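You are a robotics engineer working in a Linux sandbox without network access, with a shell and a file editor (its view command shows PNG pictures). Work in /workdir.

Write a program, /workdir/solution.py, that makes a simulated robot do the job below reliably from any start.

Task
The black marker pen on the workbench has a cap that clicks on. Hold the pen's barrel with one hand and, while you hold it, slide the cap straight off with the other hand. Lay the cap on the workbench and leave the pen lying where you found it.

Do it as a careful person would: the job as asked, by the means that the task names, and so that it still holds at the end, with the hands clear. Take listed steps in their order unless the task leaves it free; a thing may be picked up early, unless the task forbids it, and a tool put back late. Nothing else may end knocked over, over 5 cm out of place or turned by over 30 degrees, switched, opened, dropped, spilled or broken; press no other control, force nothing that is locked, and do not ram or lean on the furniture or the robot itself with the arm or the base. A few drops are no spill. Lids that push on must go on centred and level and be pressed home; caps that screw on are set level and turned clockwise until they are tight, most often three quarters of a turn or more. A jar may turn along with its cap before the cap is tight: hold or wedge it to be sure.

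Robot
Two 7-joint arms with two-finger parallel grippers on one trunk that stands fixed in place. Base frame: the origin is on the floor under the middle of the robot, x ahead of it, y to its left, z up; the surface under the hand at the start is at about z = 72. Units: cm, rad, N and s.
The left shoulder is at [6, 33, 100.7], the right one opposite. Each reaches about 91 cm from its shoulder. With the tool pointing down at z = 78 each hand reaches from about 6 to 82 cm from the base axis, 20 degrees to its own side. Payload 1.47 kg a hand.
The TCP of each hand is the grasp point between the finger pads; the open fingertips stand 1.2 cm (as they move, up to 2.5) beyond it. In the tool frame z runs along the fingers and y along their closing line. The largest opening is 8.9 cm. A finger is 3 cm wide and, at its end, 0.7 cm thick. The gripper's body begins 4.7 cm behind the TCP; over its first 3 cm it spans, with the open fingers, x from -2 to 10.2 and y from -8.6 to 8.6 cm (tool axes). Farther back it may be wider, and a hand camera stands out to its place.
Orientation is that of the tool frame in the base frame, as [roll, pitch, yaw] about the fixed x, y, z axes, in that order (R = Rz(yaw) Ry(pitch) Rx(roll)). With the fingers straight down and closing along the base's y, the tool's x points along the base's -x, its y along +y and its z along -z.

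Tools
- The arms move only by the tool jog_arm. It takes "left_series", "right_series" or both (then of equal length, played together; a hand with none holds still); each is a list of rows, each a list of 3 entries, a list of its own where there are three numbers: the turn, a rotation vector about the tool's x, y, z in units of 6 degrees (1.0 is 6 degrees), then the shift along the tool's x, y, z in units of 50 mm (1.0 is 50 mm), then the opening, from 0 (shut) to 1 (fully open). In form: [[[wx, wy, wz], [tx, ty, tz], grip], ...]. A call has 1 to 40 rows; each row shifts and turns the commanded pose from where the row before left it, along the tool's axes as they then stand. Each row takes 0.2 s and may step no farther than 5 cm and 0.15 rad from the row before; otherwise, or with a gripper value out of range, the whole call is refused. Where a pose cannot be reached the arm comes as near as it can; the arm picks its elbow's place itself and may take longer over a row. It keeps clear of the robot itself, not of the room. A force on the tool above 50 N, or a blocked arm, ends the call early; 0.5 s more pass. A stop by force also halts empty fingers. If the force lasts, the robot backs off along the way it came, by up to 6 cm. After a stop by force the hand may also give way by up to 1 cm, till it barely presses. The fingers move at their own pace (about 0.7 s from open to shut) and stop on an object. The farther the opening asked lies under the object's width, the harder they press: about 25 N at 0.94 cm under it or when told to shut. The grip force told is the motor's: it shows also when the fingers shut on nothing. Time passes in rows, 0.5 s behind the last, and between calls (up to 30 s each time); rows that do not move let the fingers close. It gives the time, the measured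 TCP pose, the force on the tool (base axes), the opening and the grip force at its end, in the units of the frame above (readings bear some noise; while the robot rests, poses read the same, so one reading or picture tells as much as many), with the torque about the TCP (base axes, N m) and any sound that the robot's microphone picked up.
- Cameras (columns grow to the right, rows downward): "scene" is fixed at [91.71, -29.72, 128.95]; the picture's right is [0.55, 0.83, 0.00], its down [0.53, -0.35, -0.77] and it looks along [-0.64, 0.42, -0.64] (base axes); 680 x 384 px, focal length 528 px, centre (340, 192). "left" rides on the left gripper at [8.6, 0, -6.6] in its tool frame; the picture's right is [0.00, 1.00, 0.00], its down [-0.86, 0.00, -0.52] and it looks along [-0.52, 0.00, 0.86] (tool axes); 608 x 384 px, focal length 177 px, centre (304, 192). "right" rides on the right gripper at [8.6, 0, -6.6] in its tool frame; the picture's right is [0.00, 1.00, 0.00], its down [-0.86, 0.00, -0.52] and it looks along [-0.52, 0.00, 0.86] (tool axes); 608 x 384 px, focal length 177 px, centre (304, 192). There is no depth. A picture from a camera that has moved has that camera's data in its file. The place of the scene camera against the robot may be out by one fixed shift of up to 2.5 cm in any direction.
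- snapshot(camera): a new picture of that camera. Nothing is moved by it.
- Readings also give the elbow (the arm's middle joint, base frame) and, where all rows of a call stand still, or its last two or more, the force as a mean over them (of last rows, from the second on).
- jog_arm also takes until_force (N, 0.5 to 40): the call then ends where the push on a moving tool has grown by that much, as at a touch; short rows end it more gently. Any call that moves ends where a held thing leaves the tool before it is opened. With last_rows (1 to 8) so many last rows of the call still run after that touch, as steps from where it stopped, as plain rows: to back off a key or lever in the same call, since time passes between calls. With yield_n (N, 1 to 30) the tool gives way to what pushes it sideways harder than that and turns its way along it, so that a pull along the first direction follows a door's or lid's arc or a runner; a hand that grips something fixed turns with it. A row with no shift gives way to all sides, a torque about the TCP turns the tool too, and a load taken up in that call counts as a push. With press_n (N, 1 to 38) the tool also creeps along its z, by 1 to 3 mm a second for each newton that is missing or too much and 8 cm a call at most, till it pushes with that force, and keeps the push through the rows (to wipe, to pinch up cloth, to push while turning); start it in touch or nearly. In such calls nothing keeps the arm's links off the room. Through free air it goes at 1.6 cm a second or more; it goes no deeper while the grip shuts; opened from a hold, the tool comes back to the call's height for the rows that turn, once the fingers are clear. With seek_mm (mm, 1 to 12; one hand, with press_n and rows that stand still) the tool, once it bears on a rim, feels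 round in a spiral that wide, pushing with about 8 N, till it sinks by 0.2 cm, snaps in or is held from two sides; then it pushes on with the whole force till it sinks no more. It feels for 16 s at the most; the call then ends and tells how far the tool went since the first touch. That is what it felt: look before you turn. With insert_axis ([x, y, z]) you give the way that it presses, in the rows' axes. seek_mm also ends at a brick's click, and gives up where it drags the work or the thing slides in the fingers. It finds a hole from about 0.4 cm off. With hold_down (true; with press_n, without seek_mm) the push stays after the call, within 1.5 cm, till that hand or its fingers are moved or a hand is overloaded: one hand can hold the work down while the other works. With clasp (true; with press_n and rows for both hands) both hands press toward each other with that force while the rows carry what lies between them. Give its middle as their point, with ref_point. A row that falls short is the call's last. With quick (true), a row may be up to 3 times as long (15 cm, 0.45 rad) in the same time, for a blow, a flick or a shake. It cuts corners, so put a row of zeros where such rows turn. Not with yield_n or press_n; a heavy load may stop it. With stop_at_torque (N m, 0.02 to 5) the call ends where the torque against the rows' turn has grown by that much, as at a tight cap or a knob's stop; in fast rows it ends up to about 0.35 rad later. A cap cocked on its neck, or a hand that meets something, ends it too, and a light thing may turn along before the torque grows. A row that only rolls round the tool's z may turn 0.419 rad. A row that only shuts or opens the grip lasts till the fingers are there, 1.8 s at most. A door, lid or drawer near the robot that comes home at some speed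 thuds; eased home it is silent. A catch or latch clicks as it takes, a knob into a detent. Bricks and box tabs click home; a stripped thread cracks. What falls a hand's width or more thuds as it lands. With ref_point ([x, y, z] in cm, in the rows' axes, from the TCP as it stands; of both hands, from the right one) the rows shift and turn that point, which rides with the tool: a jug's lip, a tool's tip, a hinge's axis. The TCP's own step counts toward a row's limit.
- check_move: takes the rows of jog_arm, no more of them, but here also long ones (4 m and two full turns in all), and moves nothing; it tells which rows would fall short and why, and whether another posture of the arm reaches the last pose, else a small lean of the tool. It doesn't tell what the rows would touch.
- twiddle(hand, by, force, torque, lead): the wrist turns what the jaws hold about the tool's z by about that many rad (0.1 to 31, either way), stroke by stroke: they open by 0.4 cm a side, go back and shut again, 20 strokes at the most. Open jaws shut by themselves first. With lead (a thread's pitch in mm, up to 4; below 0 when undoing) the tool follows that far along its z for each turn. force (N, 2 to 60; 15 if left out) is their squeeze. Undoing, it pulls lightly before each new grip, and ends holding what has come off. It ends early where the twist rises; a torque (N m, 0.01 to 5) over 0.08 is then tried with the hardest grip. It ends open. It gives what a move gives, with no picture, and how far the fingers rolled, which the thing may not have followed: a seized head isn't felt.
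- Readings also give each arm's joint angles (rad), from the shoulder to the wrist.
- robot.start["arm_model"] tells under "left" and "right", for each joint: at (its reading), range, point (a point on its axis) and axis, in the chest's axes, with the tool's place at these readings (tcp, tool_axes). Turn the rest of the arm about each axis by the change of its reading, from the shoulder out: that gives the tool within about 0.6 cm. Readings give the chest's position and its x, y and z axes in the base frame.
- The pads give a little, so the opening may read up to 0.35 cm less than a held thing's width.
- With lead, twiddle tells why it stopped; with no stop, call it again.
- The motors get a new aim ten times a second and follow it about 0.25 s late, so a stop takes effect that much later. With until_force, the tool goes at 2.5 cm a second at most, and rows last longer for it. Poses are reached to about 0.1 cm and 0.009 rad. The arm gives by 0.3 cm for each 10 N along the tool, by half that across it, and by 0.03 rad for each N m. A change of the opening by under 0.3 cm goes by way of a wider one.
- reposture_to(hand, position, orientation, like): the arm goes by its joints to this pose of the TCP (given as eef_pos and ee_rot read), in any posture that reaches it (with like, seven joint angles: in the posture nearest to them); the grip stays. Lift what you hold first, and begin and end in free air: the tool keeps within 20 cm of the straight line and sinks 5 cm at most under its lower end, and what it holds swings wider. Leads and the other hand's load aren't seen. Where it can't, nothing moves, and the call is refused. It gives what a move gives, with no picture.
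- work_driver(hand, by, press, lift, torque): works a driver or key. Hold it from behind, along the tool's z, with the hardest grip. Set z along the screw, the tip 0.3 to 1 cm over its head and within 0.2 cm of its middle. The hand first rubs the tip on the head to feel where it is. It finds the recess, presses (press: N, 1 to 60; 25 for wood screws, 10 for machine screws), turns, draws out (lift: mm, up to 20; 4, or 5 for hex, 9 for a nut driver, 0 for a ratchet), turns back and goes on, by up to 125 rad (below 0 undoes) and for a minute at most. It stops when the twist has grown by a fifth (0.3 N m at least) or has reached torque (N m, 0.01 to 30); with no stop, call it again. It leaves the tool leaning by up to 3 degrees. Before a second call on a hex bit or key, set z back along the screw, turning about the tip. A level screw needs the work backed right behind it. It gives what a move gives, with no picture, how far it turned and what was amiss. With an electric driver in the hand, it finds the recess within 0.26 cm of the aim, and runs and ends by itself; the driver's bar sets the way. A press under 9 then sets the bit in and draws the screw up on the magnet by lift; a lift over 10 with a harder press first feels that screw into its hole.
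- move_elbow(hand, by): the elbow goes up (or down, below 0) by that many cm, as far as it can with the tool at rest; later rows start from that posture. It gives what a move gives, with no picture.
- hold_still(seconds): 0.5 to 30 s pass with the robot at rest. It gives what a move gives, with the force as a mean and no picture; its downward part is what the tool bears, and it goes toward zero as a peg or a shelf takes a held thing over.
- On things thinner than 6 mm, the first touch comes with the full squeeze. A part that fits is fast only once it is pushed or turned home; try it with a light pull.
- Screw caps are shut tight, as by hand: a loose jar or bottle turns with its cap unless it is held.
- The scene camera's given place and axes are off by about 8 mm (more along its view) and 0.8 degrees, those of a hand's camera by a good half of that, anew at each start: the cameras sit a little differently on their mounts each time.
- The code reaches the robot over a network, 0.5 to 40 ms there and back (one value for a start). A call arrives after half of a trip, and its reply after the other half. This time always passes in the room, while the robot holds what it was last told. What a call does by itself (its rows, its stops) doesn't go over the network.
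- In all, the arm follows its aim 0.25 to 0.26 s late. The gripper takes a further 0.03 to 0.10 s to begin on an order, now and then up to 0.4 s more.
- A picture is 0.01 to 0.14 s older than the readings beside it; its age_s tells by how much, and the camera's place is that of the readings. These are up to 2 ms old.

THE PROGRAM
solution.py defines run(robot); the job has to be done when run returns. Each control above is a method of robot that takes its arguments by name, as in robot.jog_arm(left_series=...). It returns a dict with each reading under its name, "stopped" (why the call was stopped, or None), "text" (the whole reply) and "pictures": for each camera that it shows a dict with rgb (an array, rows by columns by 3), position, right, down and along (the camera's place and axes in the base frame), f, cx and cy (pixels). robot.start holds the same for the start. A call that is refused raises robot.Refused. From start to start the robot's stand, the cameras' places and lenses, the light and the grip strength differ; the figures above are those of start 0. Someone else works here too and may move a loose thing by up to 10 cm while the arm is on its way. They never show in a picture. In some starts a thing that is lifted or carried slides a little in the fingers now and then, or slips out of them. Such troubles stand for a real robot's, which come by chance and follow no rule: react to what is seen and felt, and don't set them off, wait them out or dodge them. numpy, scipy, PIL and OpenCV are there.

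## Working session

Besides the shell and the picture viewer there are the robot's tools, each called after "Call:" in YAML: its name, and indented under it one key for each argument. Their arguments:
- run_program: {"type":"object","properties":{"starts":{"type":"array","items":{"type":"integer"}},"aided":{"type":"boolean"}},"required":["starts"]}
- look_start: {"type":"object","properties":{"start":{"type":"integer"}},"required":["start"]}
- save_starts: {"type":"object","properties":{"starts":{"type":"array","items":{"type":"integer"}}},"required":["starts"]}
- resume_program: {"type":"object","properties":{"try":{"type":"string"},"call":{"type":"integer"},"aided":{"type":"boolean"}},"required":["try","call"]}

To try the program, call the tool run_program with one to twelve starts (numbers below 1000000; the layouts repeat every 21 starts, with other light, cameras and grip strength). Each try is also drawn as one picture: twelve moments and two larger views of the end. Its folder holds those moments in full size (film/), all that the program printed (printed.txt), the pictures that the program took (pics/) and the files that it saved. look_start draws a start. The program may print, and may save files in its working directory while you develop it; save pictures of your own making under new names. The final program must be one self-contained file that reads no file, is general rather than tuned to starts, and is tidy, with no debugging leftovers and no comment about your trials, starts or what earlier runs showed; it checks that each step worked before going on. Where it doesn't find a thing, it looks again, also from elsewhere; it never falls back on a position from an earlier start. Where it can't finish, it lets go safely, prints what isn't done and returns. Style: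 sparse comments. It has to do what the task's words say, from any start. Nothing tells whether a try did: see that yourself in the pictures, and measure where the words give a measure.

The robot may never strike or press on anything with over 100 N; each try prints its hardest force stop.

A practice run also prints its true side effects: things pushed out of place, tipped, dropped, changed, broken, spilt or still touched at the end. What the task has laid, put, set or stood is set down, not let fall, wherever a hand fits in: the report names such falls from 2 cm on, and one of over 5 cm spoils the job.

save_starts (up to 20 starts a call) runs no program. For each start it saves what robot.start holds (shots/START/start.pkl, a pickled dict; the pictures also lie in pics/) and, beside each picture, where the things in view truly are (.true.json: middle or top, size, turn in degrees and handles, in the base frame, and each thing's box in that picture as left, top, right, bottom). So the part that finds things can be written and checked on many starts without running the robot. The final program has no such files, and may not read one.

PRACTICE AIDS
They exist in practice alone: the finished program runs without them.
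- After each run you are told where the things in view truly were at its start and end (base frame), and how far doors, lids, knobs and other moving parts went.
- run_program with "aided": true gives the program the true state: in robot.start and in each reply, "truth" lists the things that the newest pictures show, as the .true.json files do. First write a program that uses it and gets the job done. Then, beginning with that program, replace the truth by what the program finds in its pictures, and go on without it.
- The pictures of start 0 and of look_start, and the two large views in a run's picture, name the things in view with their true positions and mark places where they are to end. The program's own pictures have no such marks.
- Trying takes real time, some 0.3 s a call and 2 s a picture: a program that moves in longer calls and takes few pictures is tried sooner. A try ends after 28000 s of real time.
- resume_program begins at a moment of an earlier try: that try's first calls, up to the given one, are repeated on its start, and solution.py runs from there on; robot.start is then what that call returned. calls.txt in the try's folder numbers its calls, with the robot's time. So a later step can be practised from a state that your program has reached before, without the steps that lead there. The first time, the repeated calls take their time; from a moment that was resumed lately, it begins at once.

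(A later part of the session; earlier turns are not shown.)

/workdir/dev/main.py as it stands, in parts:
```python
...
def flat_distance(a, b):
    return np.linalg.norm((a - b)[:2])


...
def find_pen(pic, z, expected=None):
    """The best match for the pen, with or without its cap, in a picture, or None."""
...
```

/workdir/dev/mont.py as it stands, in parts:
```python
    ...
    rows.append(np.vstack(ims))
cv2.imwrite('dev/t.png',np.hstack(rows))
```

Call:
run_program:
  starts: [21001,42004,63006,84008]

```text
start 21001: the program ran to its end; ended at 62 s after 33 calls; force stops 0; side effects: none; picture: runs/014_start21001/film.png
truly, at the start (base frame, cm): marker pen middle [50.1, 1.7, 72.8], turned 0.0 degrees; rouge packet middle [42.3, 27.2, 72.3], turned -128.0 degrees; marker cap middle [50.1, 5.6, 72.8], turned 0.0 degrees; dividers leg middle [66.9, -12.4, 72.4], turned to 0.0 degrees (shut 0.0, open 70.0); brass dividers middle [70.1, -11.1, 72.4], turned 14.0 degrees; brass vase middle [71.4, 3.7, 85.6], turned 10.0 degrees; small card box middle [70.8, -5.7, 72.8], turned -22.0 degrees; card box tray middle [72.3, -6.3, 72.6], slid to 1.7 (shut 0.0, open 3.2); tweezers arm middle [80.5, -15.1, 72.4], turned to -0.0 degrees (shut 0.0, open 6.0); steel tweezers middle [81.0, -14.5, 72.4], turned -16.0 degrees; fringed seat cushion middle [69.2, -49.3, 74.7]; brass vase middle [86.8, 1.1, 85.6], turned -40.0 degrees
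truly, at the end (base frame, cm): marker pen middle [50.3, 1.7, 72.7], turned 176.0 degrees; marker cap middle [50.2, 12.4, 72.7], turned -2.0 degrees; rouge packet middle [42.3, 27.2, 72.3], turned -128.0 degrees; dividers leg middle [66.9, -12.4, 72.4], turned to 0.0 degrees (shut 0.0, open 70.0); brass dividers middle [70.1, -11.1, 72.4], turned 14.0 degrees; brass vase middle [71.4, 3.7, 85.6], turned 10.0 degrees; small card box middle [70.8, -5.7, 72.8], turned -22.0 degrees; card box tray middle [72.3, -6.3, 72.6], slid to 1.7 (shut 0.0, open 3.2); centre punch middle [75.6, -6.7, 72.3], turned -136.0 degrees; tweezers arm middle [80.5, -15.1, 72.4], turned to -0.0 degrees (shut 0.0, open 6.0); steel tweezers middle [81.0, -14.5, 72.4], turned -16.0 degrees; fringed seat cushion middle [69.2, -49.3, 74.7]
truly, parts that move: dividers leg turns from 0 (shut) to 70 (open) degrees: 0 at the start, 0 to 0 on the way, 0 at the end; card box tray slides from 0 (shut) to 32 (open) mm: 17 at the start, 17 to 17 on the way, 17 at the end; tweezers arm turns from 0 (shut) to 6 (open) degrees: -0 at the start, -0 to -0 on the way, -0 at the end
Done: the cap lies on the bench and the pen where it was found.

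start 42004: the program ran to its end; ended at 59 s after 33 calls; force stops 0; side effects: none; picture: runs/014_start42004/film.png
truly, at the start (base frame, cm): marker pen middle [50.1, 1.7, 72.8], turned 0.0 degrees; dividers leg middle [66.9, -12.4, 72.4], turned to 0.0 degrees (shut 0.0, open 70.0); brass dividers middle [70.1, -11.1, 72.4], turned 14.0 degrees; brass vase middle [71.4, 3.7, 85.6], turned 10.0 degrees; small card box middle [70.8, -5.7, 72.8], turned -22.0 degrees; card box tray middle [72.3, -6.3, 72.6], slid to 1.7 (shut 0.0, open 3.2); rouge packet middle [42.3, 27.2, 72.3], turned -128.0 degrees; centre punch middle [75.6, -6.7, 72.3], turned -136.0 degrees; marker cap middle [50.1, 5.6, 72.8], turned 0.0 degrees; tweezers arm middle [80.5, -15.1, 72.4], turned to -0.0 degrees (shut 0.0, open 6.0); steel tweezers middle [81.0, -14.5, 72.4], turned -16.0 degrees; brass vase middle [86.8, 1.1, 85.6], turned -40.0 degrees; fringed seat cushion middle [69.2, -49.3, 74.7]
truly, at the end (base frame, cm): marker pen middle [50.2, 1.7, 72.7], turned -1.0 degrees; marker cap middle [50.4, 12.3, 72.7], turned -1.0 degrees; rouge packet middle [42.3, 27.2, 72.3], turned -128.0 degrees; dividers leg middle [66.9, -12.4, 72.4], turned to 0.0 degrees (shut 0.0, open 70.0); brass dividers middle [70.1, -11.1, 72.4], turned 14.0 degrees; brass vase middle [71.4, 3.7, 85.6], turned 10.0 degrees; small card box middle [70.8, -5.7, 72.8], turned -22.0 degrees; card box tray middle [72.3, -6.3, 72.6], slid to 1.7 (shut 0.0, open 3.2); centre punch middle [75.6, -6.7, 72.3], turned -136.0 degrees; tweezers arm middle [80.5, -15.1, 72.4], turned to -0.0 degrees (shut 0.0, open 6.0); steel tweezers middle [81.0, -14.5, 72.4], turned -16.0 degrees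; fringed seat cushion middle [69.2, -49.3, 74.7]
truly, parts that move: dividers leg turns from 0 (shut) to 70 (open) degrees: 0 at the start, 0 to 0 on the way, 0 at the end; card box tray slides from 0 (shut) to 32 (open) mm: 17 at the start, 17 to 17 on the way, 17 at the end; tweezers arm turns from 0 (shut) to 6 (open) degrees: -0 at the start, -0 to -0 on the way, -0 at the end
Done: the cap lies on the bench and the pen where it was found.

start 63006: the program ran to its end; ended at 59 s after 32 calls; force stops 0; side effects: none; picture: runs/014_start63006/film.png
truly, at the start (base frame, cm): marker pen middle [50.1, 1.7, 72.8], turned 0.0 degrees; rouge packet middle [42.3, 27.2, 72.3], turned -128.0 degrees; marker cap middle [50.1, 5.6, 72.8], turned 0.0 degrees; brass vase middle [71.4, 3.7, 85.6], turned 10.0 degrees; brass dividers middle [70.1, -11.1, 72.4], turned 14.0 degrees; dividers leg middle [66.9, -12.4, 72.4], turned to 0.0 degrees (shut 0.0, open 70.0); small card box middle [70.8, -5.7, 72.8], turned -22.0 degrees; card box tray middle [72.3, -6.3, 72.6], slid to 1.7 (shut 0.0, open 3.2); brass vase middle [86.8, 1.1, 85.6], turned -40.0 degrees; centre punch middle [75.6, -6.7, 72.3], turned -136.0 degrees; tweezers arm middle [80.5, -15.1, 72.4], turned to -0.0 degrees (shut 0.0, open 6.0); steel tweezers middle [81.0, -14.5, 72.4], turned -16.0 degrees; denim rag middle [92.0, 15.6, 72.2], its own corners [[83.4, 21.7, 72.1], [84.4, 7.4, 72.1], [99.9, 10.6, 72.1], [98.4, 22.8, 72.3]], 100% lying open
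truly, at the end (base frame, cm): marker pen middle [49.9, 1.7, 72.7], turned -2.0 degrees; marker cap middle [50.4, 12.2, 72.7], turned -1.0 degrees; rouge packet middle [42.3, 27.2, 72.3], turned -128.0 degrees; dividers leg middle [66.9, -12.4, 72.4], turned to 0.0 degrees (shut 0.0, open 70.0); brass dividers middle [70.1, -11.1, 72.4], turned 14.0 degrees; brass vase middle [71.4, 3.7, 85.6], turned 10.0 degrees; small card box middle [70.8, -5.7, 72.8], turned -22.0 degrees; card box tray middle [72.3, -6.3, 72.6], slid to 1.7 (shut 0.0, open 3.2); centre punch middle [75.6, -6.7, 72.3], turned -136.0 degrees; tweezers arm middle [80.5, -15.1, 72.4], turned to -0.0 degrees (shut 0.0, open 6.0); steel tweezers middle [81.0, -14.5, 72.4], turned -16.0 degrees; fringed seat cushion middle [69.2, -49.3, 74.7]
truly, parts that move: dividers leg turns from 0 (shut) to 70 (open) degrees: 0 at the start, 0 to 0 on the way, 0 at the end; card box tray slides from 0 (shut) to 32 (open) mm: 17 at the start, 17 to 17 on the way, 17 at the end; tweezers arm turns from 0 (shut) to 6 (open) degrees: -0 at the start, -0 to -0 on the way, -0 at the end
Done: the cap lies on the bench and the pen where it was found.

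start 84008: the program ran to its end; ended at 62 s after 34 calls; force stops 0; side effects: none; picture: runs/014_start84008/film.png
truly, at the start (base frame, cm): marker pen middle [50.1, 1.7, 72.8], turned 0.0 degrees; dividers leg middle [66.9, -12.4, 72.4], turned to 0.0 degrees (shut 0.0, open 70.0); brass dividers middle [70.1, -11.1, 72.4], turned 14.0 degrees; brass vase middle [71.4, 3.7, 85.6], turned 10.0 degrees; rouge packet middle [42.3, 27.2, 72.3], turned -128.0 degrees; small card box middle [70.8, -5.7, 72.8], turned -22.0 degrees; card box tray middle [72.3, -6.3, 72.6], slid to 1.7 (shut 0.0, open 3.2); marker cap middle [50.1, 5.6, 72.8], turned 0.0 degrees; centre punch middle [75.6, -6.7, 72.3], turned -136.0 degrees; tweezers arm middle [80.5, -15.1, 72.4], turned to -0.0 degrees (shut 0.0, open 6.0); steel tweezers middle [81.0, -14.5, 72.4], turned -16.0 degrees; brass vase middle [86.8, 1.1, 85.6], turned -40.0 degrees; fringed seat cushion middle [69.2, -49.3, 74.7]
truly, at the end (base frame, cm): marker pen middle [49.7, 1.7, 72.7], turned 2.0 degrees; marker cap middle [50.2, 12.4, 72.7], turned -1.0 degrees; rouge packet middle [42.3, 27.2, 72.3], turned -128.0 degrees; dividers leg middle [66.9, -12.4, 72.4], turned to 0.0 degrees (shut 0.0, open 70.0); brass dividers middle [70.1, -11.1, 72.4], turned 14.0 degrees; brass vase middle [71.4, 3.7, 85.6], turned 10.0 degrees; small card box middle [70.8, -5.7, 72.8], turned -22.0 degrees; card box tray middle [72.3, -6.3, 72.6], slid to 1.7 (shut 0.0, open 3.2); centre punch middle [75.6, -6.7, 72.3], turned -136.0 degrees; tweezers arm middle [80.5, -15.1, 72.4], turned to -0.0 degrees (shut 0.0, open 6.0); steel tweezers middle [81.0, -14.5, 72.4], turned -16.0 degrees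; fringed seat cushion middle [69.2, -49.3, 74.7]
truly, parts that move: dividers leg turns from 0 (shut) to 70 (open) degrees: 0 at the start, 0 to 0 on the way, 0 at the end; card box tray slides from 0 (shut) to 32 (open) mm: 17 at the start, 17 to 17 on the way, 17 at the end; tweezers arm turns from 0 (shut) to 6 (open) degrees: -0 at the start, -0 to -0 on the way, -0 at the end
Done: the cap lies on the bench and the pen where it was found.
```

```bash
cd /workdir; cat > dev/verify.py <<'E'
import sys,glob,json;sys.path.insert(0,'dev')
from main import *
def load(f):
    j=json.load(open(f[:-4]+'.json'));p={k:(np.array(v) if isinstance(v,list) else v) for k,v in j.items()};p['rgb']=cv2.imread(f)[:,:,::-1];return p
ims=[]
for d in sorted(glob.glob('runs/01[3-9]*')):
    fs=[f for f in sorted(glob.glob(d+'/pics/*right.png')) if '/000_' not in f]
    a,b=(find_pen(load(f),72.76) for f in (fs[0],fs[-1]))
    print(d[9:],'moved %.2f cm, turned %.1f deg'%(flat_distance(a.band,b.band),np.degrees(np.arctan2(*b.axis[:2])-np.arctan2(*a.axis[:2]))))
    col=[cv2.resize(cv2.imread(f)[15:250,274:334],None,fx=1.7,fy=1.7,interpolation=cv2.INTER_CUBIC) for f in (fs[0],fs[-1])]
    cv2.putText(col[0],d.split('start')[1],(3,15),0,.5,(0,0,255),1)
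    ims.append(np.vstack(col))
cv2.imwrite('dev/t.png',np.hstack(ims))
E
python dev/verify.py; cut -c1-150 runs/013_start12012/calls.txt | sed -n 15,27p; cmp solution.py runs/013_start12012/solution.py && echo same
```

```text
start1001 moved 0.51 cm, turned 0.4 deg
start10010 moved 0.20 cm, turned -0.4 deg
start11011 moved 0.21 cm, turned 1.3 deg
start12012 moved 0.22 cm, turned -1.2 deg
start2002 moved 0.11 cm, turned 1.2 deg
start3003 moved 0.15 cm, turned -0.4 deg
start4004 moved 0.10 cm, turned 1.7 deg
start5005 moved 0.16 cm, turned 0.9 deg
start6006 moved 0.34 cm, turned -5.1 deg
start7007 moved 0.17 cm, turned 1.4 deg
start8008 moved 0.21 cm, turned 1.2 deg
start9009 moved 0.08 cm, turned -0.7 deg
start21001 moved 0.15 cm, turned 1.6 deg
start42004 moved 0.04 cm, turned -0.2 deg
start63006 moved 0.06 cm, turned 0.6 deg
start84008 moved 0.55 cm, turned -2.5 deg
15 32.3 s jog_arm
16 32.3 s snapshot
17 33.7 s jog_arm
18 37.3 s jog_arm
19 38.0 s jog_arm
20 40.1 s jog_arm
21 43.6 s jog_arm
22 44.5 s jog_arm
23 45.9 s jog_arm
24 47.5 s jog_arm
25 49.9 s jog_arm
26 52.4 s jog_arm
27 53.7 s jog_arm
same
```

View /workdir/dev/t.png

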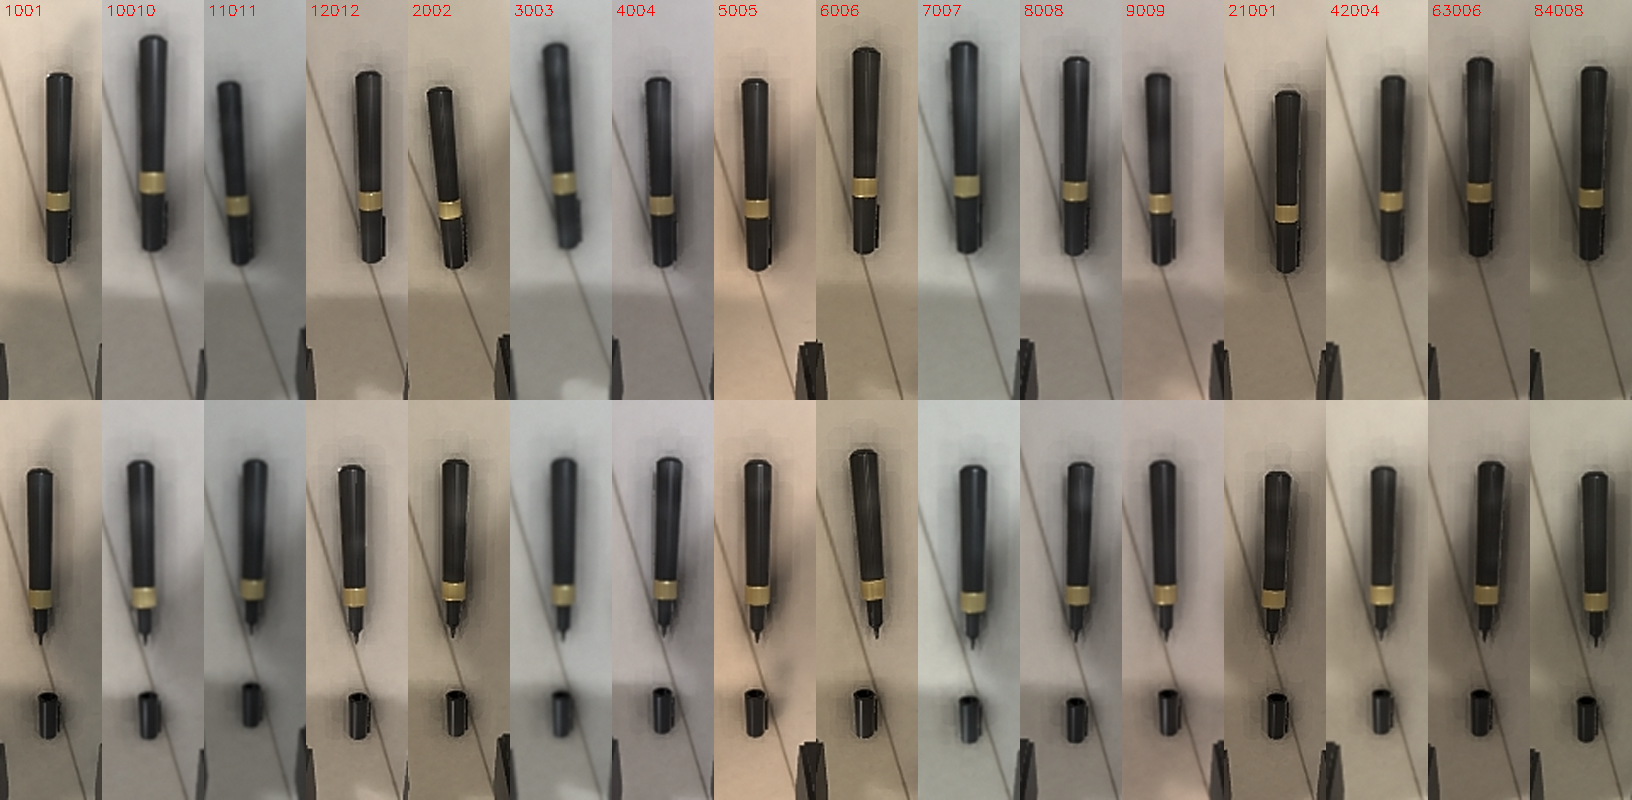

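View /workdir/runs/013_start12012/film.png

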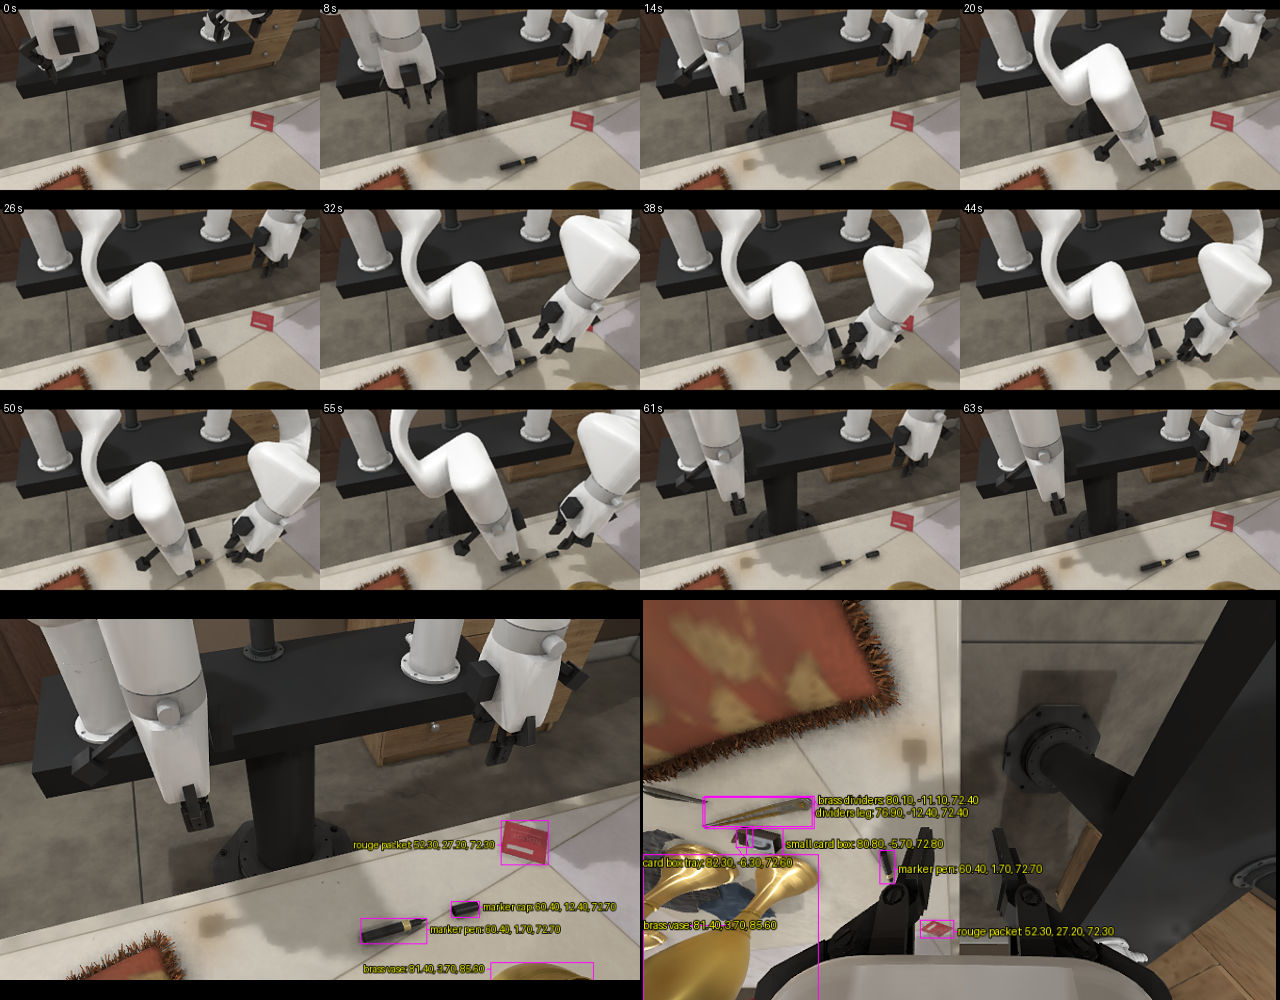

